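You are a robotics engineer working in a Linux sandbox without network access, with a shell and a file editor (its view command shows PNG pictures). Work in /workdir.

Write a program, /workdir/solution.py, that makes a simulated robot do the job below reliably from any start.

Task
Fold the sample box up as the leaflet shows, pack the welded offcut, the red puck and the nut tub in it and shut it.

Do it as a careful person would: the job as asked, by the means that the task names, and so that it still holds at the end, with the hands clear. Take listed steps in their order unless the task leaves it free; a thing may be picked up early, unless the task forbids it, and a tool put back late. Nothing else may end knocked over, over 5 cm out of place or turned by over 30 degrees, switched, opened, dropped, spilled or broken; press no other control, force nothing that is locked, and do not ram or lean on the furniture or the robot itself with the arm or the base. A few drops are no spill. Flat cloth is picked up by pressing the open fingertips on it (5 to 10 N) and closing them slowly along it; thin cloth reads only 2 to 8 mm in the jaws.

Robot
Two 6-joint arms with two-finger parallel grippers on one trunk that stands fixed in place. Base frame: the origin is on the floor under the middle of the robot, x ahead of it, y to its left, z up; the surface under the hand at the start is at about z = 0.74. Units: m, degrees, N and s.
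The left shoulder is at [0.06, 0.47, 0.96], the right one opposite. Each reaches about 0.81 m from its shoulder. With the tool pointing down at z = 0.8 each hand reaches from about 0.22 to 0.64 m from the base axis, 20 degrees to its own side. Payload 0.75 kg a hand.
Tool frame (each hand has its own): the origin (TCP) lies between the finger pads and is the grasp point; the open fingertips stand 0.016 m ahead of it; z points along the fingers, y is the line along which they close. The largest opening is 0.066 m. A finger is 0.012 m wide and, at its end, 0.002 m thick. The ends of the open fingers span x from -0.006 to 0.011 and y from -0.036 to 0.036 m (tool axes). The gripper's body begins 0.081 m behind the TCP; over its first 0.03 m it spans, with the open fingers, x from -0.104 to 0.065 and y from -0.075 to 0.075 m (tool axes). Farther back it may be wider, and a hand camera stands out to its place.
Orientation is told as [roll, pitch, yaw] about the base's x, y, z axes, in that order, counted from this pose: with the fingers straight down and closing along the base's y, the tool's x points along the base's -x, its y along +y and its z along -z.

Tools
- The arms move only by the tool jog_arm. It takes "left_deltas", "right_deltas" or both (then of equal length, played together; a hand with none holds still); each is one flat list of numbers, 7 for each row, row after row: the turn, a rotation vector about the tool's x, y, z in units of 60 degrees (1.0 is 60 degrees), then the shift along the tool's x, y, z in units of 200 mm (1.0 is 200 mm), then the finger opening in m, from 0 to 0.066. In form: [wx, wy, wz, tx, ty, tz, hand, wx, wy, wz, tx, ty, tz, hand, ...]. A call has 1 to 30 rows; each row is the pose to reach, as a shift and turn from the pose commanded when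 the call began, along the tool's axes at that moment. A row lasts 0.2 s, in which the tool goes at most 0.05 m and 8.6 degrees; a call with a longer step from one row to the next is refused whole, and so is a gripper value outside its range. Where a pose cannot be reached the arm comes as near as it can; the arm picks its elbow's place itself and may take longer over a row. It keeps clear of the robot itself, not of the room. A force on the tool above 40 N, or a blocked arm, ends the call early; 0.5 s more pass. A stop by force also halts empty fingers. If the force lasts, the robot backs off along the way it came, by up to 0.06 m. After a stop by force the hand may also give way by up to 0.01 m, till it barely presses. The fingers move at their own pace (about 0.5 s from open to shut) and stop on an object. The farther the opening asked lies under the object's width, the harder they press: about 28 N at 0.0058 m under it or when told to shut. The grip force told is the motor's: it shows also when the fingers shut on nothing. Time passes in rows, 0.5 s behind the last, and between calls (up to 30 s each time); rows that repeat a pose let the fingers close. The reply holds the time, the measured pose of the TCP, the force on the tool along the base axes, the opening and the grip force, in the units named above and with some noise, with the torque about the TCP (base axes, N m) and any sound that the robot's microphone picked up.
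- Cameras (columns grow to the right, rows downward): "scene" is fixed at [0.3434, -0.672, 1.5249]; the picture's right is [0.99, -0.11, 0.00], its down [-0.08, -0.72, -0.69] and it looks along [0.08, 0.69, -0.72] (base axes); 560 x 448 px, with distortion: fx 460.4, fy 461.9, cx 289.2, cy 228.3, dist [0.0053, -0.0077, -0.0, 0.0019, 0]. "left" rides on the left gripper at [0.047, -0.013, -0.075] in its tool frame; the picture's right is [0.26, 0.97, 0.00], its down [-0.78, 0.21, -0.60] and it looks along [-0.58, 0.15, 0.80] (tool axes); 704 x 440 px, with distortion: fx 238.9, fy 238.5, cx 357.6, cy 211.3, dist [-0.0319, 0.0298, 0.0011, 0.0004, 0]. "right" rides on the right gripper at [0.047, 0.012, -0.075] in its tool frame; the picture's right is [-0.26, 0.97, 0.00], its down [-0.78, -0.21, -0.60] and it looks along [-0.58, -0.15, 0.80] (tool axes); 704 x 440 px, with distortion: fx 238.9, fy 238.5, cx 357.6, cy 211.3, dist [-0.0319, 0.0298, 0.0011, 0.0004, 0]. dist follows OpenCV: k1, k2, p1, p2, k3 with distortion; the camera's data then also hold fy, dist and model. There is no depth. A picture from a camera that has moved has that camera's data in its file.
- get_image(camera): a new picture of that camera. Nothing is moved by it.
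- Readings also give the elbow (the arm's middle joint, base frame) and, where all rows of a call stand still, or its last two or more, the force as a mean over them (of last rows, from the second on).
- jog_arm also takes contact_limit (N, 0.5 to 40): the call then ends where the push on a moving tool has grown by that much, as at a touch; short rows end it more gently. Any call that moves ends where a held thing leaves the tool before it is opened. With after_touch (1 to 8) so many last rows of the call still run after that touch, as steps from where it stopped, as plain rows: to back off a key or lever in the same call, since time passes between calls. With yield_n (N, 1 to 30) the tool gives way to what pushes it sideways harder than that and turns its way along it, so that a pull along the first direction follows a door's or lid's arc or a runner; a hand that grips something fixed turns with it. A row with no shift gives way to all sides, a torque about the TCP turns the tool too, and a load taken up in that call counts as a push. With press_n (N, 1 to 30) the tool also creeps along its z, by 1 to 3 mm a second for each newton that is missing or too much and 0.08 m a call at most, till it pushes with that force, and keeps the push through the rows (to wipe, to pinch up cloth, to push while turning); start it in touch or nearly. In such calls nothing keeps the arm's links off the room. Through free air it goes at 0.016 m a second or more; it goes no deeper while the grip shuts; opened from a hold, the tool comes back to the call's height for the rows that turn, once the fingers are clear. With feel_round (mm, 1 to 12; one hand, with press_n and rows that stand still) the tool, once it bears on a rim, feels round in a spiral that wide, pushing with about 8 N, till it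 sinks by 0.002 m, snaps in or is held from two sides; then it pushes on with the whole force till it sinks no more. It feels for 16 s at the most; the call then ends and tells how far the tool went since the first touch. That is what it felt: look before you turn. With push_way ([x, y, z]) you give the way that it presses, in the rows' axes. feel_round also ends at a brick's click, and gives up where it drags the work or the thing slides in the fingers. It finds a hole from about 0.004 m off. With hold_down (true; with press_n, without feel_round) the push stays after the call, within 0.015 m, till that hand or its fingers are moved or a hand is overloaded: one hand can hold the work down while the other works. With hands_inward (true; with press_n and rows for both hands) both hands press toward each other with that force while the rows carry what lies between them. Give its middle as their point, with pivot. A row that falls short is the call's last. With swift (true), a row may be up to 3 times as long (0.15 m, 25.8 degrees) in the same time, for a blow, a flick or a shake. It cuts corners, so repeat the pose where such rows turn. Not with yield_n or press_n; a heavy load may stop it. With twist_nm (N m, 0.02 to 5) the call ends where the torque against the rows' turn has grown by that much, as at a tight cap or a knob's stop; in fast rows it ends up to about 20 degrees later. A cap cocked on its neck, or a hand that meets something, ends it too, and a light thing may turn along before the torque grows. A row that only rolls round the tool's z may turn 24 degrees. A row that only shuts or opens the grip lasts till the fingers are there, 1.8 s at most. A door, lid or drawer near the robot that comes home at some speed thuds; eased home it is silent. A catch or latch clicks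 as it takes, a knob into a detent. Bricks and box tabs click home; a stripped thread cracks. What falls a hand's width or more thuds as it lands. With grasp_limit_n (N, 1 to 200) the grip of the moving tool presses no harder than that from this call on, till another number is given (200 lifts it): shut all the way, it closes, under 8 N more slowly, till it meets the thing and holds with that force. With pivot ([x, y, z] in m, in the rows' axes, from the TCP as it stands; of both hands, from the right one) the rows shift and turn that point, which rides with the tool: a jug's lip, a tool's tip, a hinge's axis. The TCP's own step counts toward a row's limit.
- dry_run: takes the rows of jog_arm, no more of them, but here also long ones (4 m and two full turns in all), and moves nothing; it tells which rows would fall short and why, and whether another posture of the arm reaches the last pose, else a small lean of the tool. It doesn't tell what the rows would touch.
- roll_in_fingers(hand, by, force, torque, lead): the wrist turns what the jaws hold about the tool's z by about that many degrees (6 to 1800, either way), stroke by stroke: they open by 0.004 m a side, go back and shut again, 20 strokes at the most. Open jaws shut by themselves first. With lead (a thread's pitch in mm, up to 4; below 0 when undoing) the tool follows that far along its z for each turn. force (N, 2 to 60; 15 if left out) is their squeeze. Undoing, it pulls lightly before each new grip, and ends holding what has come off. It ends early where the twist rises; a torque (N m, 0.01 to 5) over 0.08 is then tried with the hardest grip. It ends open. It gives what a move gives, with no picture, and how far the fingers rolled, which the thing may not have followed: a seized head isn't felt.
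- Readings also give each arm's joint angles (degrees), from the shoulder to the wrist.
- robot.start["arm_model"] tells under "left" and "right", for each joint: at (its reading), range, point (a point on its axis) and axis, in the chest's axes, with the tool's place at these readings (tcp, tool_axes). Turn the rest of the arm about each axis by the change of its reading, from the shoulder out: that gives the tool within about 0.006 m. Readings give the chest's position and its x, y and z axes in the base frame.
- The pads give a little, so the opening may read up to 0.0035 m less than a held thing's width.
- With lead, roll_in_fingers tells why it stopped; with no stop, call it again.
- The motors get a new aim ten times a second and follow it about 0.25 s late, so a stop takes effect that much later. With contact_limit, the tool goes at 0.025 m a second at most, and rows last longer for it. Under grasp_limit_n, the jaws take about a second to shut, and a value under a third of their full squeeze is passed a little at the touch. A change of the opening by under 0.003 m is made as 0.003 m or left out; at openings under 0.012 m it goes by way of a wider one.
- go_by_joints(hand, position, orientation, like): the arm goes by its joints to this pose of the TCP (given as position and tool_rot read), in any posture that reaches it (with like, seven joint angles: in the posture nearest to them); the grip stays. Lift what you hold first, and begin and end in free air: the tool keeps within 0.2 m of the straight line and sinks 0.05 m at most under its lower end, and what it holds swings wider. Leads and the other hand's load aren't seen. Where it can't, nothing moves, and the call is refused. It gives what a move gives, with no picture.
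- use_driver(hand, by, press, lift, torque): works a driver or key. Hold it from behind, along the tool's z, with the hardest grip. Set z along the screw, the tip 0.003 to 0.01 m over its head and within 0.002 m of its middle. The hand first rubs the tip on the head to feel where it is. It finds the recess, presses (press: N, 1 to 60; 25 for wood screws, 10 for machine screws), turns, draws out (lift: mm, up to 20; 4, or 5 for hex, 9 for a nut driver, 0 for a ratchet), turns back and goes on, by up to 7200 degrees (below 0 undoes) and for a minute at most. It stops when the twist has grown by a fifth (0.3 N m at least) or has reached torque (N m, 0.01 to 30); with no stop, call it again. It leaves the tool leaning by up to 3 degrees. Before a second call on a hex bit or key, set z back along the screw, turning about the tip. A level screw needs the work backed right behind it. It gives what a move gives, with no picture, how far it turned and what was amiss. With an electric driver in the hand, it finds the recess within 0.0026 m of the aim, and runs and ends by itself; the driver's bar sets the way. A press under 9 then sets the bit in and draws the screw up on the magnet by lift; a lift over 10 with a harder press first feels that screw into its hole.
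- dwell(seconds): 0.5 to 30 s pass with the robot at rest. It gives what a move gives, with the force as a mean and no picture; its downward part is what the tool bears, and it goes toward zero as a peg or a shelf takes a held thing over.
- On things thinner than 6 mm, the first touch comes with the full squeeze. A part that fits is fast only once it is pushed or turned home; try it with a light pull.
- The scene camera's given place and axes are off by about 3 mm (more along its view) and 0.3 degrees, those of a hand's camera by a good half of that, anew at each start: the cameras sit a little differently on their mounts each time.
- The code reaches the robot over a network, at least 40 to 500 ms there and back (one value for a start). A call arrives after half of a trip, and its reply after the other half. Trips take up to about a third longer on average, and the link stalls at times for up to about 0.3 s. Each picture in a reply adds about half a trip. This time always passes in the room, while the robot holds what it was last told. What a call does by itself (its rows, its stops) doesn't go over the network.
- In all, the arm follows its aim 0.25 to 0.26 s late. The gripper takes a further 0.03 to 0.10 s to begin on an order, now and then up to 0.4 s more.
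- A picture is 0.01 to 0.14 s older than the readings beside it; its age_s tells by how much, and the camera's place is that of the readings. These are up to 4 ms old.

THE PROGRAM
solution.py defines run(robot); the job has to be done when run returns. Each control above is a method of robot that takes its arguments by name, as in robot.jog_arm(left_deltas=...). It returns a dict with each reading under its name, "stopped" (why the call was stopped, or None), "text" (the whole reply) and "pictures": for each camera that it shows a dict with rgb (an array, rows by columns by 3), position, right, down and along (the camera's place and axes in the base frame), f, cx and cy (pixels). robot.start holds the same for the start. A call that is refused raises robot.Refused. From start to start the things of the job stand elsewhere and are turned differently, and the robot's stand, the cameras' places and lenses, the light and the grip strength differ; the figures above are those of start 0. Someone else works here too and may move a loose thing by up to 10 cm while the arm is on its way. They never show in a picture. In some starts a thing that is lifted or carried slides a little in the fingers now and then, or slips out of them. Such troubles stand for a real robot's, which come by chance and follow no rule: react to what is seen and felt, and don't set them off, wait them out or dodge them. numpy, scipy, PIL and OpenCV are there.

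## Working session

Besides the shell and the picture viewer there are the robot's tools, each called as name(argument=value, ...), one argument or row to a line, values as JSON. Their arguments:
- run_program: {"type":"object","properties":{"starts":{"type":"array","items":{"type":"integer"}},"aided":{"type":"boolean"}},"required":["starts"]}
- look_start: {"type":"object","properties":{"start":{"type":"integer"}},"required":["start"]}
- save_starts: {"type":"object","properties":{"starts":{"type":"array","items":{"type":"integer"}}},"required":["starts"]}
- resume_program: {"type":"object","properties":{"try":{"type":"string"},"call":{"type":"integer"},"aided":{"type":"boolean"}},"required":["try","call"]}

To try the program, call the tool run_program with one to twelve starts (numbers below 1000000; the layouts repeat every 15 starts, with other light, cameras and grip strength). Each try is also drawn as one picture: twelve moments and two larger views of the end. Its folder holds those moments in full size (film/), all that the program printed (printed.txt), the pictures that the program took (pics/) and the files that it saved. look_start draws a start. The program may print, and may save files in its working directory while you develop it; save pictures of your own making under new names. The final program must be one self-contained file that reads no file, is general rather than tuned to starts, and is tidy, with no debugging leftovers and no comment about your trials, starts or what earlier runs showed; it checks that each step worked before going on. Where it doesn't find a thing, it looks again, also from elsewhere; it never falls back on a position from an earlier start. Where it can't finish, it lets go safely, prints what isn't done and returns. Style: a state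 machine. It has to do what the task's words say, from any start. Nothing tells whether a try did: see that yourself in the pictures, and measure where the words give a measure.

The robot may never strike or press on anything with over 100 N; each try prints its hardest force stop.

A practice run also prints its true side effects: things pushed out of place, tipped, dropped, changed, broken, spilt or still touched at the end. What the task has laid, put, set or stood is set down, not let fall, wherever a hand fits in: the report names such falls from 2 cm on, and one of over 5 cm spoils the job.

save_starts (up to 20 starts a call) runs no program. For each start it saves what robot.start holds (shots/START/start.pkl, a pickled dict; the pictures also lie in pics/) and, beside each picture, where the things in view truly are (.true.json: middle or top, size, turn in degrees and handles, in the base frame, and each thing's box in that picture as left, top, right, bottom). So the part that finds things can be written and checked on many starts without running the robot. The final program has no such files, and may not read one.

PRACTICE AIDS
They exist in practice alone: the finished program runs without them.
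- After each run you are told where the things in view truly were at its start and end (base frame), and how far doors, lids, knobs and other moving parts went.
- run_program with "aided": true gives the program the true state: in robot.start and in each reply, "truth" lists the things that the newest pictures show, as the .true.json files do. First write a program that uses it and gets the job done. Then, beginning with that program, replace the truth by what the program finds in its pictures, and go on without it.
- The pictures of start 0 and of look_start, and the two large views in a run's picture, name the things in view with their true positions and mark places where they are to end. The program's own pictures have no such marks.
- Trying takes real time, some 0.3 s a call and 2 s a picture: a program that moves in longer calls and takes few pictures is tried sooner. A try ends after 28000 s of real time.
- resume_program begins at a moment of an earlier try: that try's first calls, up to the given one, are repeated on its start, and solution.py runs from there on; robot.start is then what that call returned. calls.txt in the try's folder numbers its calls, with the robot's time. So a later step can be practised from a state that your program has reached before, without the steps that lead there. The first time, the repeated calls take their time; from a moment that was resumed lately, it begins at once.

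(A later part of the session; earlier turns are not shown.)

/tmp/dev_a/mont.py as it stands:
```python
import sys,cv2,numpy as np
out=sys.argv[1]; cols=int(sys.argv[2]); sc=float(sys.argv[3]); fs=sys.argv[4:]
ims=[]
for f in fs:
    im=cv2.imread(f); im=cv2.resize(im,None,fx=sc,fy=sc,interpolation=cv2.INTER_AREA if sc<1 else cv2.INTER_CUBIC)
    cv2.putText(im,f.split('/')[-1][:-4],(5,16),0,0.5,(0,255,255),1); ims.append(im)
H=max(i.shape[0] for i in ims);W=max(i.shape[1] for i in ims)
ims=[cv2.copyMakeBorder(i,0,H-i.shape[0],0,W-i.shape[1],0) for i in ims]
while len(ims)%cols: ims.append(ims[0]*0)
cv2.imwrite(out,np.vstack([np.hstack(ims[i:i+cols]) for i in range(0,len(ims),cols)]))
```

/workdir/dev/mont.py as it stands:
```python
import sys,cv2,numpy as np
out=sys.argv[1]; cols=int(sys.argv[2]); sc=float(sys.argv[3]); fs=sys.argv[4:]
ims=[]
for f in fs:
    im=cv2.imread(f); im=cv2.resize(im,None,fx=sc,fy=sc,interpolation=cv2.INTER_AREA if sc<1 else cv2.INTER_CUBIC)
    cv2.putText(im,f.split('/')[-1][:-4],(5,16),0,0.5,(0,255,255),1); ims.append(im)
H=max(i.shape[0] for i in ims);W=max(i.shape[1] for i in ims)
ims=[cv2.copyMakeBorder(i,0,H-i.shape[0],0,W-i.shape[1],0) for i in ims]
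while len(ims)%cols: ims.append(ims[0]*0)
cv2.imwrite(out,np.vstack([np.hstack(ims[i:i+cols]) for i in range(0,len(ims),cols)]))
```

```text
truly, at the start (base frame, m): sample box middle [0.493, 0.04, 0.741], turned 152.0 degrees; welded offcut middle [0.383, -0.331, 0.751], turned -176.0 degrees; sample box inside top [0.492, 0.039, 0.743], turned 152.0 degrees; red puck middle [0.606, -0.334, 0.75], turned 150.0 degrees; nut tub middle [0.399, 0.272, 0.753], turned -37.0 degrees; sample box lid flap middle [0.389, -0.152, 0.741], turned to 0.0 degrees (shut 90.0, open 0.0); sample box lid middle [0.421, -0.092, 0.741], turned to -0.0 degrees (shut 90.0, open 0.0); sample box left lid wing middle [0.502, -0.138, 0.741], turned to 0.0 degrees (shut 90.0, open 0.0); sample box right lid wing middle [0.339, -0.05, 0.741], turned to 0.0 degrees (shut 90.0, open 0.0); sample box right back ear middle [0.366, 0.021, 0.741], turned to 0.0 degrees (shut 90.0, open 0.0); sample box right side middle [0.402, 0.089, 0.741], turned to 0.0 degrees (shut 90.0, open 0.0); sample box back wall middle [0.456, -0.028, 0.741], turned to -0.0 degrees (shut 90.0, open 0.0); sample box left back ear middle [0.546, -0.076, 0.741], turned to 0.0 degrees (shut 90.0, open 0.0); sample box right front ear middle [0.44, 0.158, 0.741], turned to 0.0 degrees (shut 90.0, open 0.0); sample box front wall middle [0.53, 0.109, 0.741], turned to -0.0 degrees (shut 90.0, open 0.0); sample box left side middle [0.583, -0.008, 0.741], turned to 0.0 degrees (shut 90.0, open 0.0)
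truly, at the end (base frame, m): sample box inside top [0.413, 0.023, 0.743], turned -157.0 degrees; sample box wall top middle [0.39, 0.077, 0.779], turned to 80.7 degrees (shut 90.0, open 0.0); sample box front wall middle [0.389, 0.08, 0.76], turned to 89.2 degrees (shut 90.0, open 0.0); sample box inner wall middle [0.392, 0.073, 0.761], turned to 98.0 degrees (shut 90.0, open 0.0); sample box lid flap middle [0.393, 0.069, 0.759], turned to 85.1 degrees (shut 90.0, open 0.0); sample box right back ear middle [0.376, -0.051, 0.76], turned to 89.3 degrees (shut 90.0, open 0.0); sample box lid middle [0.414, 0.019, 0.776], turned to 94.5 degrees (shut 90.0, open 0.0); sample box back wall middle [0.435, -0.03, 0.76], turned to 88.1 degrees (shut 90.0, open 0.0); sample box left side middle [0.49, 0.057, 0.76], turned to 89.5 degrees (shut 90.0, open 0.0); sample box right lid wing middle [0.34, -0.01, 0.763], turned to 90.5 degrees (shut 90.0, open 0.0); sample box left lid wing middle [0.486, 0.051, 0.763], turned to 93.2 degrees (shut 90.0, open 0.0); sample box right side middle [0.334, -0.008, 0.76], turned to 89.4 degrees (shut 90.0, open 0.0)
truly, parts that move: sample box lid flap turns from 90 (shut) to 0 (open) degrees: 0 at the start, 0 to 110.4 on the way, 85.1 at the end; sample box lid turns from 90 (shut) to 0 (open) degrees: -0 at the start, -3.1 to 94.5 on the way, 94.5 at the end; sample box left lid wing turns from 90 (shut) to 0 (open) degrees: 0 at the start, 0 to 172 on the way, 93.2 at the end; sample box right lid wing turns from 90 (shut) to 0 (open) degrees: 0 at the start, 0 to 172 on the way, 90.5 at the end; sample box right back ear turns from 90 (shut) to 0 (open) degrees: 0 at the start, -13.6 to 170.7 on the way, 89.3 at the end; sample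 box right side turns from 90 (shut) to 0 (open) degrees: 0 at the start, -1 to 141 on the way, 89.4 at the end; sample box back wall turns from 90 (shut) to 0 (open) degrees: -0 at the start, -8.9 to 90.8 on the way, 88.1 at the end; sample box left back ear turns from 90 (shut) to 0 (open) degrees: 0 at the start, -3 to 172 on the way, 92.7 at the end

start 125: the program ran to its end; ended at 1302 s after 688 calls; force stops 0; side effects: none; picture: runs/093_start125/film.png
truly, at the start (base frame, m): sample box middle [0.44, 0.095, 0.741], turned -36.0 degrees; welded offcut middle [0.389, -0.218, 0.751], turned -52.0 degrees; sample box inside top [0.441, 0.096, 0.743], turned -36.0 degrees; red puck middle [0.356, -0.322, 0.75], turned -164.0 degrees; nut tub middle [0.381, 0.308, 0.753], turned 149.0 degrees; sample box left side middle [0.357, 0.155, 0.741], turned to 0.0 degrees (shut 90.0, open 0.0); sample box left back ear middle [0.402, 0.217, 0.741], turned to 0.0 degrees (shut 90.0, open 0.0); sample box left front ear middle [0.311, 0.092, 0.741], turned to 0.0 degrees (shut 90.0, open 0.0); sample box back wall middle [0.486, 0.158, 0.741], turned to -0.0 degrees (shut 90.0, open 0.0); sample box left lid wing middle [0.455, 0.273, 0.741], turned to 0.0 degrees (shut 90.0, open 0.0); sample box front wall middle [0.394, 0.032, 0.741], turned to -0.0 degrees (shut 90.0, open 0.0); sample box lid middle [0.528, 0.217, 0.741], turned to -0.0 degrees (shut 90.0, open 0.0); sample box wall top middle [0.381, 0.014, 0.741], turned to -0.0 degrees (shut 90.0, open 0.0); sample box inner wall middle [0.369, -0.003, 0.741], turned to 0.0 degrees (shut 90.0, open 0.0); sample box right side middle [0.523, 0.035, 0.741], turned to 0.0 degrees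 (shut 90.0, open 0.0); sample box right back ear middle [0.568, 0.097, 0.741], turned to 0.0 degrees (shut 90.0, open 0.0)
truly, at the end (base frame, m): sample box inside top [0.413, -0.014, 0.743], turned -22.0 degrees; sample box wall top middle [0.391, -0.067, 0.779], turned to 82.1 degrees (shut 90.0, open 0.0); sample box front wall middle [0.39, -0.07, 0.76], turned to 89.2 degrees (shut 90.0, open 0.0); sample box inner wall middle [0.393, -0.064, 0.761], turned to 96.8 degrees (shut 90.0, open 0.0); sample box left back ear middle [0.375, 0.06, 0.76], turned to 89.2 degrees (shut 90.0, open 0.0); sample box lid flap middle [0.394, -0.059, 0.758], turned to 81.9 degrees (shut 90.0, open 0.0); sample box back wall middle [0.435, 0.041, 0.76], turned to 86.4 degrees (shut 90.0, open 0.0); sample box left lid wing middle [0.341, 0.02, 0.762], turned to 90.0 degrees (shut 90.0, open 0.0); sample box left side middle [0.334, 0.016, 0.76], turned to 89.9 degrees (shut 90.0, open 0.0); sample box lid middle [0.415, -0.008, 0.775], turned to 97.1 degrees (shut 90.0, open 0.0); sample box right side middle [0.49, -0.047, 0.76], turned to 89.9 degrees (shut 90.0, open 0.0)
truly, parts that move: sample box left side turns from 90 (shut) to 0 (open) degrees: 0 at the start, -0.9 to 140.9 on the way, 89.9 at the end; sample box left back ear turns from 90 (shut) to 0 (open) degrees: 0 at the start, -13.7 to 172 on the way, 89.2 at the end; sample box left front ear turns from 90 (shut) to 0 (open) degrees: 0 at the start, -53.6 to 148.2 on the way, 89.4 at the end; sample box back wall turns from 90 (shut) to 0 (open) degrees: -0 at the start, -8.5 to 90.9 on the way, 86.4 at the end; sample box left lid wing turns from 90 (shut) to 0 (open) degrees: 0 at the start, 0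 to 172 on the way, 90 at the end; sample box front wall turns from 90 (shut) to 0 (open) degrees: -0 at the start, -0 to 91 on the way, 89.2 at the end; sample box lid turns from 90 (shut) to 0 (open) degrees: -0 at the start, -2.9 to 97.1 on the way, 97.1 at the end; sample box wall top turns from 90 (shut) to 0 (open) degrees: -0 at the start, -0.9 to 98.4 on the way, 82.1 at the end

start 126: the program ran to its end; ended at 1384 s after 739 calls; force stops 0; side effects: none; picture: runs/093_start126/film.png
truly, at the start (base frame, m): sample box middle [0.429, -0.058, 0.741], turned 32.0 degrees; welded offcut middle [0.474, -0.252, 0.751], turned -65.0 degrees; sample box inside top [0.428, -0.057, 0.743], turned 32.0 degrees; red puck middle [0.51, -0.323, 0.75], turned 6.0 degrees; nut tub middle [0.406, 0.322, 0.753], turned -2.0 degrees; sample box lid middle [0.35, 0.069, 0.741], turned to -0.0 degrees (shut 90.0, open 0.0); sample box back wall middle [0.388, 0.008, 0.741], turned to -0.0 degrees (shut 90.0, open 0.0); sample box lid flap middle [0.314, 0.127, 0.741], turned to 0.0 degrees (shut 90.0, open 0.0); sample box left lid wing middle [0.27, 0.022, 0.741], turned to 0.0 degrees (shut 90.0, open 0.0); sample box right lid wing middle [0.427, 0.12, 0.741], turned to 0.0 degrees (shut 90.0, open 0.0); sample box left back ear middle [0.302, -0.047, 0.741], turned to 0.0 degrees (shut 90.0, open 0.0); sample box right back ear middle [0.475, 0.061, 0.741], turned to 0.0 degrees (shut 90.0, open 0.0); sample box left side middle [0.342, -0.113, 0.741], turned to 0.0 degrees (shut 90.0, open 0.0); sample box right side middle [0.516, -0.004, 0.741], turned to 0.0 degrees (shut 90.0, open 0.0); sample box left front ear middle [0.384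, -0.179, 0.741], turned to 0.0 degrees (shut 90.0, open 0.0); sample box front wall middle [0.471, -0.124, 0.741], turned to -0.0 degrees (shut 90.0, open 0.0)
truly, at the end (base frame, m): sample box inside top [0.41, -0.014, 0.743], turned -22.0 degrees; sample box wall top middle [0.388, -0.067, 0.779], turned to 82.0 degrees (shut 90.0, open 0.0); sample box front wall middle [0.387, -0.07, 0.76], turned to 89.2 degrees (shut 90.0, open 0.0); sample box inner wall middle [0.39, -0.064, 0.761], turned to 96.8 degrees (shut 90.0, open 0.0); sample box left back ear middle [0.373, 0.061, 0.76], turned to 89.2 degrees (shut 90.0, open 0.0); sample box lid flap middle [0.391, -0.059, 0.758], turned to 82.1 degrees (shut 90.0, open 0.0); sample box back wall middle [0.433, 0.04, 0.76], turned to 86.4 degrees (shut 90.0, open 0.0); sample box left lid wing middle [0.338, 0.02, 0.762], turned to 89.9 degrees (shut 90.0, open 0.0); sample box left side middle [0.332, 0.017, 0.76], turned to 89.8 degrees (shut 90.0, open 0.0); sample box lid middle [0.412, -0.008, 0.775], turned to 97.0 degrees (shut 90.0, open 0.0); sample box right side middle [0.487, -0.047, 0.76], turned to 89.9 degrees (shut 90.0, open 0.0)
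truly, parts that move: sample box lid turns from 90 (shut) to 0 (open) degrees: -0 at the start, -3.9 to 97 on the way, 97 at the end; sample box back wall turns from 90 (shut) to 0 (open) degrees: -0 at the start, -9.7 to 90.9 on the way, 86.4 at the end; sample box lid flap turns from 90 (shut) to 0 (open) degrees: 0 at the start, 0 to 104.7 on the way, 82.1 at the end; sample box left lid wing turns from 90 (shut) to 0 (open) degrees: 0 at the start, 0 to 172 on the way, 89.9 at the end; sample box right lid wing turns from 90 (shut) to 0 (open) degrees: 0 at the start, 0 to 172 on the way, 92 at the end; sample box left back ear turns from 90 (shut) to 0 (open) degrees: 0 at the start, -13.9 to 172 on the way, 89.2 at the end; sample box right back ear turns from 90 (shut) to 0 (open) degrees: 0 at the start, -4.2 to 172 on the way, 93.2 at the end; sample box left side turns from 90 (shut) to 0 (open) degrees: 0 at the start, -1.2 to 141.1 on the way, 89.8 at the end

start 127: the program ran to its end; ended at 1291 s after 703 calls; force stops 0; side effects: none; picture: runs/093_start127/film.png
truly, at the start (base frame, m): sample box middle [0.46, 0.015, 0.741], turned -164.0 degrees; welded offcut middle [0.392, -0.385, 0.751], turned 136.0 degrees; sample box inside top [0.461, 0.013, 0.743], turned -164.0 degrees; red puck middle [0.39, -0.243, 0.75], turned 54.0 degrees; nut tub middle [0.341, 0.311, 0.753], turned 23.0 degrees; sample box right front ear middle [0.34, 0.063, 0.741], turned to 0.0 degrees (shut 90.0, open 0.0); sample box inner wall middle [0.427, 0.132, 0.741], turned to 0.0 degrees (shut 90.0, open 0.0); sample box wall top middle [0.433, 0.111, 0.741], turned to -0.0 degrees (shut 90.0, open 0.0); sample box front wall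 middle [0.439, 0.09, 0.741], turned to -0.0 degrees (shut 90.0, open 0.0); sample box right side middle [0.361, -0.013, 0.741], turned to 0.0 degrees (shut 90.0, open 0.0); sample box left front ear middle [0.537, 0.118, 0.741], turned to 0.0 degrees (shut 90.0, open 0.0); sample box right back ear middle [0.383, -0.087, 0.741], turned to 0.0 degrees (shut 90.0, open 0.0); sample box back wall middle [0.481, -0.06, 0.741], turned to -0.0 degrees (shut 90.0, open 0.0); sample box left side middle [0.559, 0.043, 0.741], turned to 0.0 degrees (shut 90.0, open 0.0); sample box right lid wing middle [0.412, -0.157, 0.741], turned to 0.0 degrees (shut 90.0, open 0.0); sample box left back ear middle [0.579, -0.031, 0.741], turned to 0.0 degrees (shut 90.0, open 0.0)
truly, at the end (base frame, m): sample box inside top [0.41, 0.018, 0.743], turned -158.0 degrees; sample box wall top middle [0.388, 0.071, 0.779], turned to 83.1 degrees (shut 90.0, open 0.0); sample box front wall middle [0.386, 0.074, 0.76], turned to 89.2 degrees (shut 90.0, open 0.0); sample box inner wall middle [0.389, 0.067, 0.761], turned to 95.8 degrees (shut 90.0, open 0.0); sample box lid flap middle [0.391, 0.063, 0.759], turned to 82.7 degrees (shut 90.0, open 0.0); sample box back wall middle [0.432, -0.037, 0.76], turned to 86.3 degrees (shut 90.0, open 0.0); sample box right lid wing middle [0.338, -0.016, 0.762], turned to 89.9 degrees (shut 90.0, open 0.0); sample box lid middle [0.412, 0.012, 0.776], turned to 96.3 degrees (shut 90.0, open 0.0); sample box right side middle [0.331, -0.013, 0.76], turned to 89.6 degrees (shut 90.0, open 0.0); sample box left side middle [0.487, 0.051, 0.76], turned to 89.6 degrees (shut 90.0, open 0.0); sample box left lid wing middle [0.485, 0.044, 0.762],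 turned to 88.2 degrees (shut 90.0, open 0.0)
truly, parts that move: sample box right front ear turns from 90 (shut) to 0 (open) degrees: 0 at the start, -52.3 to 148.1 on the way, 89.4 at the end; sample box inner wall turns from 90 (shut) to 0 (open) degrees: 0 at the start, -0.5 to 102 on the way, 95.8 at the end; sample box wall top turns from 90 (shut) to 0 (open) degrees: -0 at the start, -0.7 to 98.6 on the way, 83.1 at the end; sample box front wall turns from 90 (shut) to 0 (open) degrees: -0 at the start, -0 to 91.4 on the way, 89.2 at the end; sample box right side turns from 90 (shut) to 0 (open) degrees: 0 at the start, -2.6 to 141.5 on the way, 89.6 at the end; sample box left front ear turns from 90 (shut) to 0 (open) degrees: 0 at the start, -2.7 to 158.5 on the way, 89.4 at the end; sample box right back ear turns from 90 (shut) to 0 (open) degrees: 0 at the start, -14.9 to 172 on the way, 89.3 at the end; sample box back wall turns from 90 (shut) to 0 (open) degrees: -0 at the start, -7.6 to 90.9 on the way, 86.3 at the end

start 128: the program ran to its end; ended at 1734 s after 781 calls; force stops 0; side effects: none; picture: runs/093_start128/film.png
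truly, at the start (base frame, m): sample box middle [0.421, -0.052, 0.741], turned -138.0 degrees; welded offcut middle [0.294, -0.25, 0.751], turned 89.0 degrees; sample box inside top [0.422, -0.053, 0.743], turned -138.0 degrees; red puck middle [0.301, -0.36, 0.75], turned -86.0 degrees; nut tub middle [0.37, 0.282, 0.753], turned 61.0 degrees; sample box inner wall middle [0.34, 0.038, 0.741], turned to 0.0 degrees (shut 90.0, open 0.0); sample box wall top middle [0.354, 0.022, 0.741], turned to -0.0 degrees (shut 90.0, open 0.0); sample box front wall middle [0.369, 0.006, 0.741], turned to -0.0 degrees (shut 90.0, open 0.0); sample box left front ear middle [0.445, 0.075, 0.741], turned to 0.0 degrees (shut 90.0, open 0.0); sample box right front ear middle [0.293, -0.062, 0.741], turned to -0.0 degrees (shut 90.0, open 0.0); sample box left side middle [0.497, 0.017, 0.741], turned to 0.0 degrees (shut 90.0, open 0.0); sample box right side middle [0.345, -0.12, 0.741], turned to 0.0 degrees (shut 90.0, open 0.0); sample box back wall middle [0.473, -0.109, 0.741], turned to -0.0 degrees (shut 90.0, open 0.0); sample box right back ear middle [0.397, -0.177, 0.741], turned to 0.0 degrees (shut 90.0, open 0.0); sample box right lid wing middle [0.455, -0.227, 0.741], turned to 0.0 degrees (shut 90.0, open 0.0); sample box left back ear middle [0.549, -0.04, 0.741], turned to 0.0 degrees (shut 90.0, open 0.0)
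truly, at the end (base frame, m): sample box inside top [0.417, 0.018, 0.743], turned -159.0 degrees; sample box wall top middle [0.396, 0.072, 0.779], turned to 81.7 degrees (shut 90.0, open 0.0); sample box front wall middle [0.395, 0.075, 0.76], turned to 89.2 degrees (shut 90.0, open 0.0); sample box inner wall middle [0.398, 0.068, 0.761], turned to 97.1 degrees (shut 90.0, open 0.0); sample box lid flap middle [0.399, 0.064, 0.759], turned to 83.1 degrees (shut 90.0, open 0.0); sample box back wall middle [0.437, -0.037, 0.76], turned to 86.6 degrees (shut 90.0, open 0.0); sample box right lid wing middle [0.343, -0.014, 0.762], turned to 89.4 degrees (shut 90.0, open 0.0); sample box right side middle [0.337, -0.01, 0.76], turned to 89.6 degrees (shut 90.0, open 0.0); sample box lid middle [0.419, 0.013, 0.776], turned to 96.1 degrees (shut 90.0, open 0.0); sample box left side middle [0.495, 0.049, 0.76], turned to 89.6 degrees (shut 90.0, open 0.0)
truly, parts that move: sample box inner wall turns from 90 (shut) to 0 (open) degrees: 0 at the start, -0.6 to 109.2 on the way, 97.1 at the end; sample box wall top turns from 90 (shut) to 0 (open) degrees: -0 at the start, -0.4 to 98.5 on the way, 81.7 at the end; sample box front wall turns from 90 (shut) to 0 (open) degrees: -0 at the start, -0 to 91.3 on the way, 89.2 at the end; sample box left front ear turns from 90 (shut) to 0 (open) degrees: 0 at the start, 0 to 155 on the way, 89.5 at the end; sample box right front ear turns from 90 (shut) to 0 (open) degrees: -0 at the start, -54.6 to 147.1 on the way, 89.4 at the end; sample box left side turns from 90 (shut) to 0 (open) degrees: 0 at the start, 0 to 124.1 on the way, 89.6 at the end; sample box right side turns from 90 (shut) to 0 (open) degrees: 0 at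 the start, -1 to 136.9 on the way, 89.6 at the end; sample box back wall turns from 90 (shut) to 0 (open) degrees: -0 at the start, -8.6 to 90.9 on the way, 86.6 at the end

start 129: the program ran to its end; ended at 455 s after 204 calls; force stops 0; side effects: none; picture: runs/093_start129/film.png
truly, at the start (base frame, m): sample box middle [0.453, 0.092, 0.741], turned -162.0 degrees; welded offcut middle [0.422, -0.229, 0.751], turned -126.0 degrees; sample box inside top [0.454, 0.091, 0.743], turned -162.0 degrees; red puck middle [0.487, -0.407, 0.75], turned -43.0 degrees; nut tub middle [0.321, 0.301, 0.753], turned 2.0 degrees; sample box right lid wing middle [0.413, -0.082, 0.741], turned to 0.0 degrees (shut 90.0, open 0.0); sample box right back ear middle [0.38, -0.013, 0.741], turned to 0.0 degrees (shut 90.0, open 0.0); sample box lid middle [0.5, -0.05, 0.741], turned to -0.0 degrees (shut 90.0, open 0.0); sample box right side middle [0.356, 0.06, 0.741], turned to 0.0 degrees (shut 90.0, open 0.0); sample box lid flap middle [0.522, -0.115, 0.741], turned to 0.0 degrees (shut 90.0, open 0.0); sample box back wall middle [0.478, 0.019, 0.741], turned to -0.0 degrees (shut 90.0, open 0.0); sample box right front ear middle [0.331, 0.135, 0.741], turned to -0.0 degrees (shut 90.0, open 0.0); sample box front wall middle [0.429, 0.166, 0.741], turned to -0.0 degrees (shut 90.0, open 0.0); sample box wall top middle [0.422, 0.187, 0.741], turned to -0.0 degrees (shut 90.0, open 0.0); sample box inner wall middle [0.415, 0.208, 0.741], turned to 0.0 degrees (shut 90.0, open 0.0); sample box left lid wing middle [0.589, -0.024, 0.741], turned to 0.0 degrees (shut 90.0, open 0.0)
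truly, at the end (base frame, m): sample box middle [0.405, 0.045, 0.742], turned 152.0 degrees; welded offcut middle [0.38, -0.3, 0.751], turned -125.0 degrees; sample box inside top [0.404, 0.043, 0.743], turned 152.0 degrees; red puck middle [0.487, -0.407, 0.75], turned -43.0 degrees; nut tub middle [0.321, 0.301, 0.753], turned 2.0 degrees; sample box right front ear middle [0.35, 0.159, 0.755], turned to 35.3 degrees (shut 90.0, open 0.0); sample box lid flap middle [0.301, -0.148, 0.742], turned to 0.0 degrees (shut 90.0, open 0.0); sample box left lid wing middle [0.414, -0.134, 0.742], turned to 1.5 degrees (shut 90.0, open 0.0); sample box inner wall middle [0.462, 0.151, 0.743], turned to -0.0 degrees (shut 90.0, open 0.0); sample box wall top middle [0.452, 0.132, 0.742], turned to -0.0 degrees (shut 90.0, open 0.0); sample box right side middle [0.314, 0.093, 0.742], turned to -0.8 degrees (shut 90.0, open 0.0); sample box lid middle [0.334, -0.088, 0.742], turned to 0.1 degrees (shut 90.0, open 0.0); sample box front wall middle [0.442, 0.113, 0.742], turned to 0.9 degrees (shut 90.0, open 0.0); sample box right back ear middle [0.286, 0.04, 0.762], turned to 76.0 degrees (shut 90.0, open 0.0); sample box left back ear middle [0.458, -0.071, 0.746], turned to 0.0 degrees (shut 90.0, open 0.0); sample box right lid wing middle [0.251, -0.046, 0.742], turned to 0.0 degrees (shut 90.0, open 0.0)
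truly, parts that move: sample box right lid wing turns from 90 (shut) to 0 (open) degrees: 0 at the start, 0 to 0 on the way, 0 at the end; sample box right back ear turns from 90 (shut) to 0 (open) degrees: 0 at the start, 0 to 139.4 on the way, 76 at the end; sample box lid turns from 90 (shut) to 0 (open) degrees: -0 at the start, -0 to 3.2 on the way, 0.1 at the end; sample box right side turns from 90 (shut) to 0 (open) degrees: 0 at the start, -1.6 to 4.5 on the way, -0.8 at the end; sample box lid flap turns from 90 (shut) to 0 (open) degrees: 0 at the start, 0 to 0 on the way, 0 at the end; sample box back wall turns from 90 (shut) to 0 (open) degrees: -0 at the start, -0.1 to 7.4 on the way, -0.1 at the end; sample box right front ear turns from 90 (shut) to 0 (open) degrees: -0 at the start, -0 to 71.3 on the way, 35.3 at the end; sample box front wall turns from 90 (shut) to 0 (open) degrees: -0 at the start, -0 to 3.1 on the way, 0.9 at the end
```

```bash
cd /workdir
grep -E "^[a-z_]+: " runs/093_*/printed.txt | cut -c10-150; grep -v "^ *$" runs/093_start129/printed.txt | cut -c1-170 | head -75
```

```text
start122/printed.txt:pack: the welded offcut is not where it was
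start122/printed.txt:pack: the welded offcut is not where it was
start122/printed.txt:pack: the welded offcut is not where it was
start122/printed.txt:pack: the welded offcut is not where it was
start122/printed.txt:pack: the welded offcut is not where it was
start122/printed.txt:pack: the welded offcut is not where it was
start122/printed.txt:pack: the welded offcut is not where it was
start125/printed.txt:pack: the red puck is not where it was
start126/printed.txt:pack: stopped in row 5 (right hand): the held thing left the tool; the commanded pose is now the measured one
start128/printed.txt:pack: the welded offcut is not where it was
start128/printed.txt:pack: no room to pack the welded offcut
start128/printed.txt:pack: the welded offcut is not where it was
start129/printed.txt:raise_handle: the left hand cannot reach [350.  72. 767.]
start129/printed.txt:raise_sides: no room to bend the wing
start129/printed.txt:raise_sides: no room to bend the wing
start129/printed.txt:raise_sides: no room to bend the wing
start129/printed.txt:raise_sides: no room to bend the wing
start129/printed.txt:raise_sides: no room to bend the wing
start129/printed.txt:raise_sides: no room to bend the wing
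start129/printed.txt:raise_sides: no room to bend the wing
== survey n=0 t=0 cpu=1
   items fcut [428 -234 55] e[6 -5] puck [490 -409 0] e[3 -2]  tub [323 299 0] e[2 -2]
[8] survey: box[453 92 741 -162]
== clear_table n=8 t=8 cpu=13
  > move the welded offcut room 46: 66.0 r 0 [428 -234 740 55] [380 -300 740 55] [428 -234 754 55] [416 -251 754 55] [404 -267 754 55] [392 -284 754 55] [392 -284 754 55]
   item 10 fcut 2.3 [-1 -1 0] 
   item 14 fcut 2.3 [0 -1 0] 
[17] grasped: |r e[0 2 0] o40
   route heights [14, 14, 14, 14, 14, 14]
   item 19 fcut 0.9 [0 -1 -3] slip[1 1 -2]
[26] set down: |r e[-1 -1 1] o50
   item 27 fcut 2.3 [-1 -1 0] 
== raise_handle n=27 t=39 cpu=13
  > fold an ear room 4: front ear 1
  > fold the front ear room 4: l [98 -56] 32 1
[36] stroke to 51: FE+=50 |l e[0 1 1] o54
   !! 37 stopped in row 4 (left hand): the held thing left the tool; the commanded pose is now the measured one
[41] rest: FE+=18 box[457 83 742 -160]
[48] stroke to 71: FE+=70 |l e[1 0 1] o48
   !! 49 stopped in row 2 (left hand): the held thing left the tool; the commanded pose is now the measured one
[53] rest: FE+=36 box[458 73 742 -160]
raise_handle: the left hand cannot reach [350.  72. 767.]
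== recover n=57 t=92 cpu=17
   items fcut [390 -306 -25] e[10 -6] puck [490 -408 0] e[3 -1]  tub [323 299 0] e[2 -2]
[68] recovered:
== raise_handle n=68 t=107 cpu=27
  > fold an ear room 3: back ear 1
  > fold the back ear room 3: r [101 56] -32 1
[77] stroke to 54: |r e[0 0 0] o52
[81] rest:
[88] stroke to 54: BE+=50 |r e[0 4 -1] o48
[92] rest: lid=-0(-5) BE+=23
[99] stroke to 82: BE+=88 |r e[1 -1 -1] o39
[103] rest: lid=-0(-5) BE+=46
[108] stroke to 140: BE+=139 |r e[0 2 -1] o14
[112] rest: lid=-0(-6) BE+=76
== raise_sides n=112 t=197 cpu=33
  > move the box room 15: r back ear 1 [105 56 6][0 0 -10]
[117] pinched: BE+=90 |r e[-2 0 1] o2
[121] carried: BE+=76 box[387 48 742 162] |r e[1 0 6] o58
  > bend the side room 14: r back ear 1 [105 57 8][2 -4 -9]  1.0 [-91 -35 4][-1 2 -10]
[125] pinched: BE+=65 box[391 55 742 162] |r e[-2 -4 6] o2
[129] pressed: |l e[1 0 1] o0
[130] swung: front=3 back=7 lid=3 S+=4 BE+=61 S-=45 box[417 45 805 163] |r e[0 -2 -3] o2 |l e[1 2 2] o0
[136] bent: back=-0 lid=0 S+=0 BE+=66 S-=13 box[391 54 742 162]
  > move the box room 26: l back ear 1 [105 56 7][2 0 -10]
[143] pinched: BE+=89 |l e[2 1 3] o2
[147] carried: BE+=76(67) box[405 45 742 152] |l e[-2 0 3] o58
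raise_sides: no room to bend the wing
== recover n=147 t=279 cpu=48
   items fcut [382 -303 50] e[2 -3] puck [488 -408 0] e[1 -1]  tub [323 299 0] e[2 -2]
[158] recovered:
== raise_sides n=158 t=294 cpu=59
raise_sides: no room to bend the wing
== recover n=158 t=294 cpu=66
   items fcut [382 -301 52] e[2 -1] puck [488 -408 0] e[1 -1]  tub [323 299 0] e[2 -2]
[167] recovered:
== raise_sides n=167 t=321 cpu=77
raise_sides: no room to bend the wing
== recover n=167 t=321 cpu=85
   items fcut [381 -302 55] e[1 -2] puck [488 -408 0] e[1 -1]  tub [323 299 0] e[2 -2]
[176] recovered:
== raise_sides n=176 t=349 cpu=96
raise_sides: no room to bend the wing
== recover n=176 t=349 cpu=104
   items fcut [385 -306 55] e[5 -6] puck [488 -408 0] e[1 -1]  tub [323 299 0] e[2 -2]
[185] recovered:
== raise_sides n=185 t=378 cpu=115
raise_sides: no room to bend the wing
== recover n=185 t=378 cpu=123
   items fcut [380 -302 49] e[0 -2] puck [487 -408 0] e[0 -1]  tub [323 299 0] e[2 -2]
[194] recovered:
== raise_sides n=194 t=406 cpu=134
raise_sides: no room to bend the wing
== recover n=194 t=406 cpu=143
```

```bash
cd /workdir; for s in 122 128; do awk '/^== pack/{p=1} p' runs/093_start$s/printed.txt | cut -c1-130 | head -34; echo; done
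```

```text
== pack n=592 t=1184 cpu=93
  > pack the box room 11: [43 -8 3 0] [-6 23 3 0] [-46 -7 3 0]
  > pack the welded offcut room 20: 66.0 r 10 [304 -360 740 280] [370 10 743 382] [304 -360 754 280] [320 -346 754 285] [320 -346 
   item 595 fcut 2.1 [-1 -2 0] 
   item 597 fcut 1.9 [-1 -2 0] 
[599] grasped: back=41 |r e[1 1 -1] o40
   route heights [14, 14, 50, 50, 50, 50, 50, 50, 50, 50, 50, 50, 50, 50, 50, 50, 50, 50, 50, 50, 50, 50, 50, 50, 50]
   item 602 fcut 0.4 [5 0 -11] slip[3 1 -10]
[609] set down: |r e[1 1 1] o49
   item 610 fcut 0.1 [-9 -5 0] 
pack: the welded offcut is not where it was
== recover n=610 t=1220 cpu=97
   items fcut in[51 -4 -178] e[0 -4] puck [384 -299 0] e[2 -2]  tub [315 296 0] e[2 -1]
[621] recovered:
== pack n=621 t=1237 cpu=110
  > pack the box room 11: [43 -8 3 0] [-6 23 3 0] [-46 -7 3 0]
  > pack the welded offcut room 20: 54.0 r 10 [364 4 743 25] [370 10 743 383] [364 4 776 25] [370 10 776 23]
   item 623 fcut 0.4 [-3 -2 0] 
pack: the welded offcut is not where it was
== recover n=623 t=1255 cpu=111
   items fcut in[51 -4 -178] e[0 -4] puck [383 -299 0] e[1 -2]  tub [315 296 0] e[2 -1]
[634] recovered:
== pack n=634 t=1272 cpu=124
  > pack the box room 11: [43 -8 3 0] [-6 23 3 0] [-46 -7 3 0]
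  > pack the welded offcut room 20: 54.0 r 10 [364 4 743 25] [370 10 743 383] [364 4 776 25] [370 10 776 23]
   item 636 fcut 0.3 [-3 -2 0] 
pack: the welded offcut is not where it was
== recover n=636 t=1290 cpu=125
   items fcut in[51 -4 -178] e[-1 -4] puck [381 -298 0] e[-1 -1]  tub [315 296 0] e[2 -1]
[647] recovered:
== pack n=647 t=1306 cpu=137
  > pack the box room 12: [43 -8 3 0] [-6 23 3 0] [-46 -7 3 0]
  > pack the welded offcut room 20: 54.0 r 10 [364 4 743 25] [370 11 743 382] [364 4 776 25] [370 11 776 22]
   item 649 fcut 0.3 [-3 -2 0] 

== pack n=583 t=1278 cpu=95
  > pack the box room 12: [43 -8 3 0] [-6 23 3 0] [-46 -7 3 0]
  > pack the welded offcut room 21: 66.0 r 10 [294 -253 740 270] [367 9 743 382] [294 -253 754 270] [315 -260 754 276] [335 -266 7
   item 586 fcut 2.1 [0 -2 0] 
   item 588 fcut 2.1 [0 -2 0] 
[590] grasped: back=41 |r e[0 0 -1] o40
   route heights [14, 14, 14, 14, 14, 14, 14, 14, 50, 50, 50, 50, 50, 50, 50, 50, 50, 50, 50, 50, 50, 50, 50, 50]
   item 594 fcut 1.8 [-1 -1 -3] slip[1 0 -2]
[601] set down: |r e[-2 -3 6] o49
   item 602 fcut 1.7 [-4 -2 0] 
   items fcut in[48 -9 180] e[-4 -2] puck [301 -363 0] e[0 -3]  tub [369 278 0] e[-1 -4]
  > pack the welded offcut room 12: 54.0 l 0 [363 8 743 382] [368 10 743 382] [363 8 754 382] [368 10 754 382]
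   item 605 fcut 1.3 [-17 -5 0] 
   item 608 fcut 0.9 [-2 -5 0] 
pack: the welded offcut is not where it was
== recover n=608 t=1337 cpu=99
   items fcut in[49 -19 -97] e[-8 6] puck [301 -361 0] e[0 -1]  tub [369 279 0] e[-1 -3]
[619] recovered:
== pack n=619 t=1356 cpu=110
  > move the box room 23: r side 1 [84 35 7][0 2 -10]
   look 621 0.59 0.61
[624] pinched: |r e[1 0 -1] o2
[628] carried: flap=55(64) box[459 -6 741 -148] |r e[0 1 3] o58
  > pack the box room 1: [43 -8 3 0] [-6 23 3 0] [-46 -7 3 0]
pack: no room to pack the welded offcut
== recover n=628 t=1403 cpu=134
   items fcut in[51 -7 -172] e[-5 -7] puck [301 -362 0] e[0 -2]  tub [367 277 0] e[-3 -5]
[639] recovered: W+=89(104)
== pack n=639 t=1427 cpu=152
  > move the box room 23: r side 1 [84 35 6][0 0 -10]
[645] pinched: |r e[-1 -1 0] o2
[649] carried: W+=89(104) box[411 18 741 -159] |r e[-1 0 3] o58
  > pack the box room 11: [43 -8 3 0] [-6 23 3 0] [-46 -7 3 0]
  > pack the welded offcut room 16: 54.0 l 0 [361 3 743 29] [368 7 743 381] [361 3 776 29] [368 7 776 21]
```

```bash
cd /workdir/dev; A=../runs/093_start122; B=../runs/093_start128; python3 mont.py ../v/a.png 2 1.0 $A/look_602i.jpg $A/look_610i.jpg $A/look_623i.jpg $B/look_602i.jpg $B/look_605i.jpg $B/look_608i.jpg; sed -n 1,68p sight.py; sed -n 96,137p sight.py; sed -n 259,290p sight.py
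```

```text
from core import *

# ---------------------------------------------------------------- finding things by their outlines


def morph(mask, operation, size):
    return cv2.morphologyEx(mask.astype(np.uint8), operation, cv2.getStructuringElement(cv2.MORPH_ELLIPSE, (size, size))) > 0


def blobs(mask, least):
    """The columns and rows of each connected part of a mask that has at least so many pixels, the largest first."""
    _, labels, stats, _ = cv2.connectedComponentsWithStats(mask.astype(np.uint8))
    areas = stats[:, cv2.CC_STAT_AREA]
    return [np.argwhere(labels == number)[:, ::-1] for number in np.argsort(-areas) if number and areas[number] >= least]


def robot_pixels(view):
    """The dark parts of a picture that reach in from its border."""
    labels = cv2.connectedComponents(morph(is_gripper(view.rgb), cv2.MORPH_CLOSE, 3).astype(np.uint8))[1]
    return morph(np.isin(labels, np.setdiff1d(np.r_[labels[0], labels[-1], labels[:, 0], labels[:, -1]], 0)), cv2.MORPH_DILATE, 5)


def evidence(view, colour):
    """For each pixel: 1 where it has a colour, -1 where it has another, and 0 where the robot or a label may hide it."""
    smooth = cv2.blur(view.rgb, (3, 3))
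    own = colour(smooth)
    against = is_green(smooth) | ~(is_colourless(smooth) | morph(own, cv2.MORPH_DILATE, 5)) if colour in (is_red, is_yellow) else True
    return np.where(robot_pixels(view), 0, np.where(own, 1, -1 * against)).astype(np.float32)


def posed(points, pose):
    return points @ rot(Z * pose[3]).T + pose[:3]


def silhouette(view, solids, pose):
    mask = np.zeros(view.rgb.shape[:2], np.uint8)
    for points in solids:
        corners = (16 * view.project(posed(points, pose))).clip(-1e5, 1e5).astype(np.int32)
        cv2.fillConvexPoly(mask, cv2.convexHull(corners), 1, shift=4)
    return mask


def climb(score, x, steps, halvings):
    """Pattern search for the x with the highest score."""
    x = np.array(x, float)
    top = score(x)
    for halving in range(halvings):
        moves = np.r_[steps, -steps] / 2 ** halving
        for _ in range(12):
            scores = [score(x + move) for move in moves]
            if max(scores) <= top:
                break
            x, top = x + moves[np.argmax(scores)], max(scores)
    return x, top


def match(view, values, solids, starts, steps):
    """The pose (x, y, z, heading) at which some solids cover the evidence best, and how sure that is, up to 1."""
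    def score(pose):
        mask = silhouette(view, solids, pose)
        return cv2.mean(values, mask)[0] * cv2.countNonZero(mask)
    pose, _ = max((climb(score, start, steps, 1) for start in starts), key=lambda found: found[1])
    pose, top = climb(score, pose, steps / 2, 3)
    mask = silhouette(view, solids, pose)
    area = cv2.countNonZero(mask) + 1
    rim = morph(mask, cv2.MORPH_DILATE, 2 * int(2 + np.sqrt(area) / 12) + 1) & ~morph(mask, cv2.MORPH_DILATE, 3)
    return pose, top / area - (values[rim] > 0).sum() / (rim.sum() + 1)

class Item:
    """A thing to pack. Its pose is the place of its foot and the heading of its length; the fingers take it by its width."""

    def __init__(self, name, colour, solids, sure):
        self.name, self.colour, self.solids, self.sure = name, colour, solids, sure
        self.length, self.width, self.height = np.concatenate(solids).max(0) * [2, 2, 1]
        self.round = len(solids) == 1
        self.pose = None   # while it stands on the table
        self.seat = None   # its pose in the box's axes, once it is packed

    def fit(self, view, pose, values=None):
        """The pose near a given one at which a view shows the item, and how sure that is (1 is sure enough)."""
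        starts = [pose + vec(0, 0, 0, turn) for turn in ((0,) if self.round else range(0, 180, 30))]
        steps = np.diag([4.0, 4, 0, 10])[[0, 1] if self.round else [0, 1, 3]]
        pose, quality = match(view, evidence(view, self.colour) if values is None else values, self.solids, starts, steps)
        return pose, quality / self.sure

    def seek(self, view, level):
        """The places in a view where the item may be, standing at a level, each with how sure that is."""
        values = evidence(view, self.colour)
        mask = values > 0 if self.round else morph(values > 0, cv2.MORPH_OPEN, 3)
        for pixels in blobs(morph(mask, cv2.MORPH_CLOSE, 5), 25)[:12]:
            pose = vec(*view.on_level([pixels.mean(0)], level + 0.7 * self.height)[0, :2], level, 0)
            area = cv2.contourArea(cv2.convexHull(pixels.astype(np.int32)))
            around = view.colours(view.project(posed(disc(48, 0), pose)))
            if in_work_area(pose) and 0.35 < area / (silhouette(view, self.solids, pose).sum() + 1) < 2.5 \
                    and (self.round or (is_green(around) | is_card(around)).mean() > 0.6):
                yield self.fit(view, pose, values)

    def spheres(self, pose):
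        centres = block((12 - self.length / 2, self.length / 2 - 12), (12 - self.width / 2, self.width / 2 - 12), (11, self.height - 11))
        return np.c_[posed(centres, pose), np.full(len(centres), 11.0 if self.round else 13.0)]


def things_to_pack():
    channel = [block((-25, 25), (-20, 20), (0, 3))] + [block((-25, 25), (17 * s, 20 * s), (0, 22)) for s in (1, -1)]
    return [Item('welded offcut', is_colourless, channel, 0.4),
            Item('red puck', is_red, [disc(20, 0, 20)], 0.4),
            Item('nut tub', is_yellow, [disc(21, 21, 26)], 0.25)]


class Table:
    def find_items(self, views, items):
        """Find things on the table or in the box. Returns those that are not to be seen."""
        missing = []
        for item in sorted(items, key=lambda item: not item.round):
            others = [self.whereabouts(thing) for thing in self.items if thing is not item and thing.round and thing not in missing
                      and self.whereabouts(thing) is not None and not item.round]
            sightings = [(pose, sure) for view in views for pose, sure in item.seek(view, TABLE)
                         if sure > 1 and self.table.is_free(pose) and all(np.linalg.norm((pose - place)[:2]) > 30 for place in others)]
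            if not sightings:
                missing.append(item)
                continue
            votes = [sure + sum(more for place, more in sightings if np.linalg.norm((pose - place)[:2]) < 20) for pose, sure in sightings]
            pose = sightings[np.argmax(votes)][0]
            if item.seat is None or np.linalg.norm((pose - self.in_box(item.seat))[:2]) > 12:   # else the close look was surer
                self.note(item, pose)
        return missing

    def note(self, item, pose):
        """Remember where an item stands: on the table, or in the box."""
        spot = self.belief.to_box(pose[:3])
        if abs(spot[0]) < 84 and abs(spot[1]) < 59:
            item.pose, item.seat = None, vec(*spot[:2], CARD, pose[3] - self.belief.x[5])
        else:
            item.pose, item.seat = vec(*pose[:2], TABLE, pose[3]), None

    def in_box(self, seat):
        return vec(*self.belief.to_world(seat[:3]), seat[3] + self.belief.x[5])

    def whereabouts(self, item):
        return item.pose if item.seat is None else self.in_box(item.seat)
```

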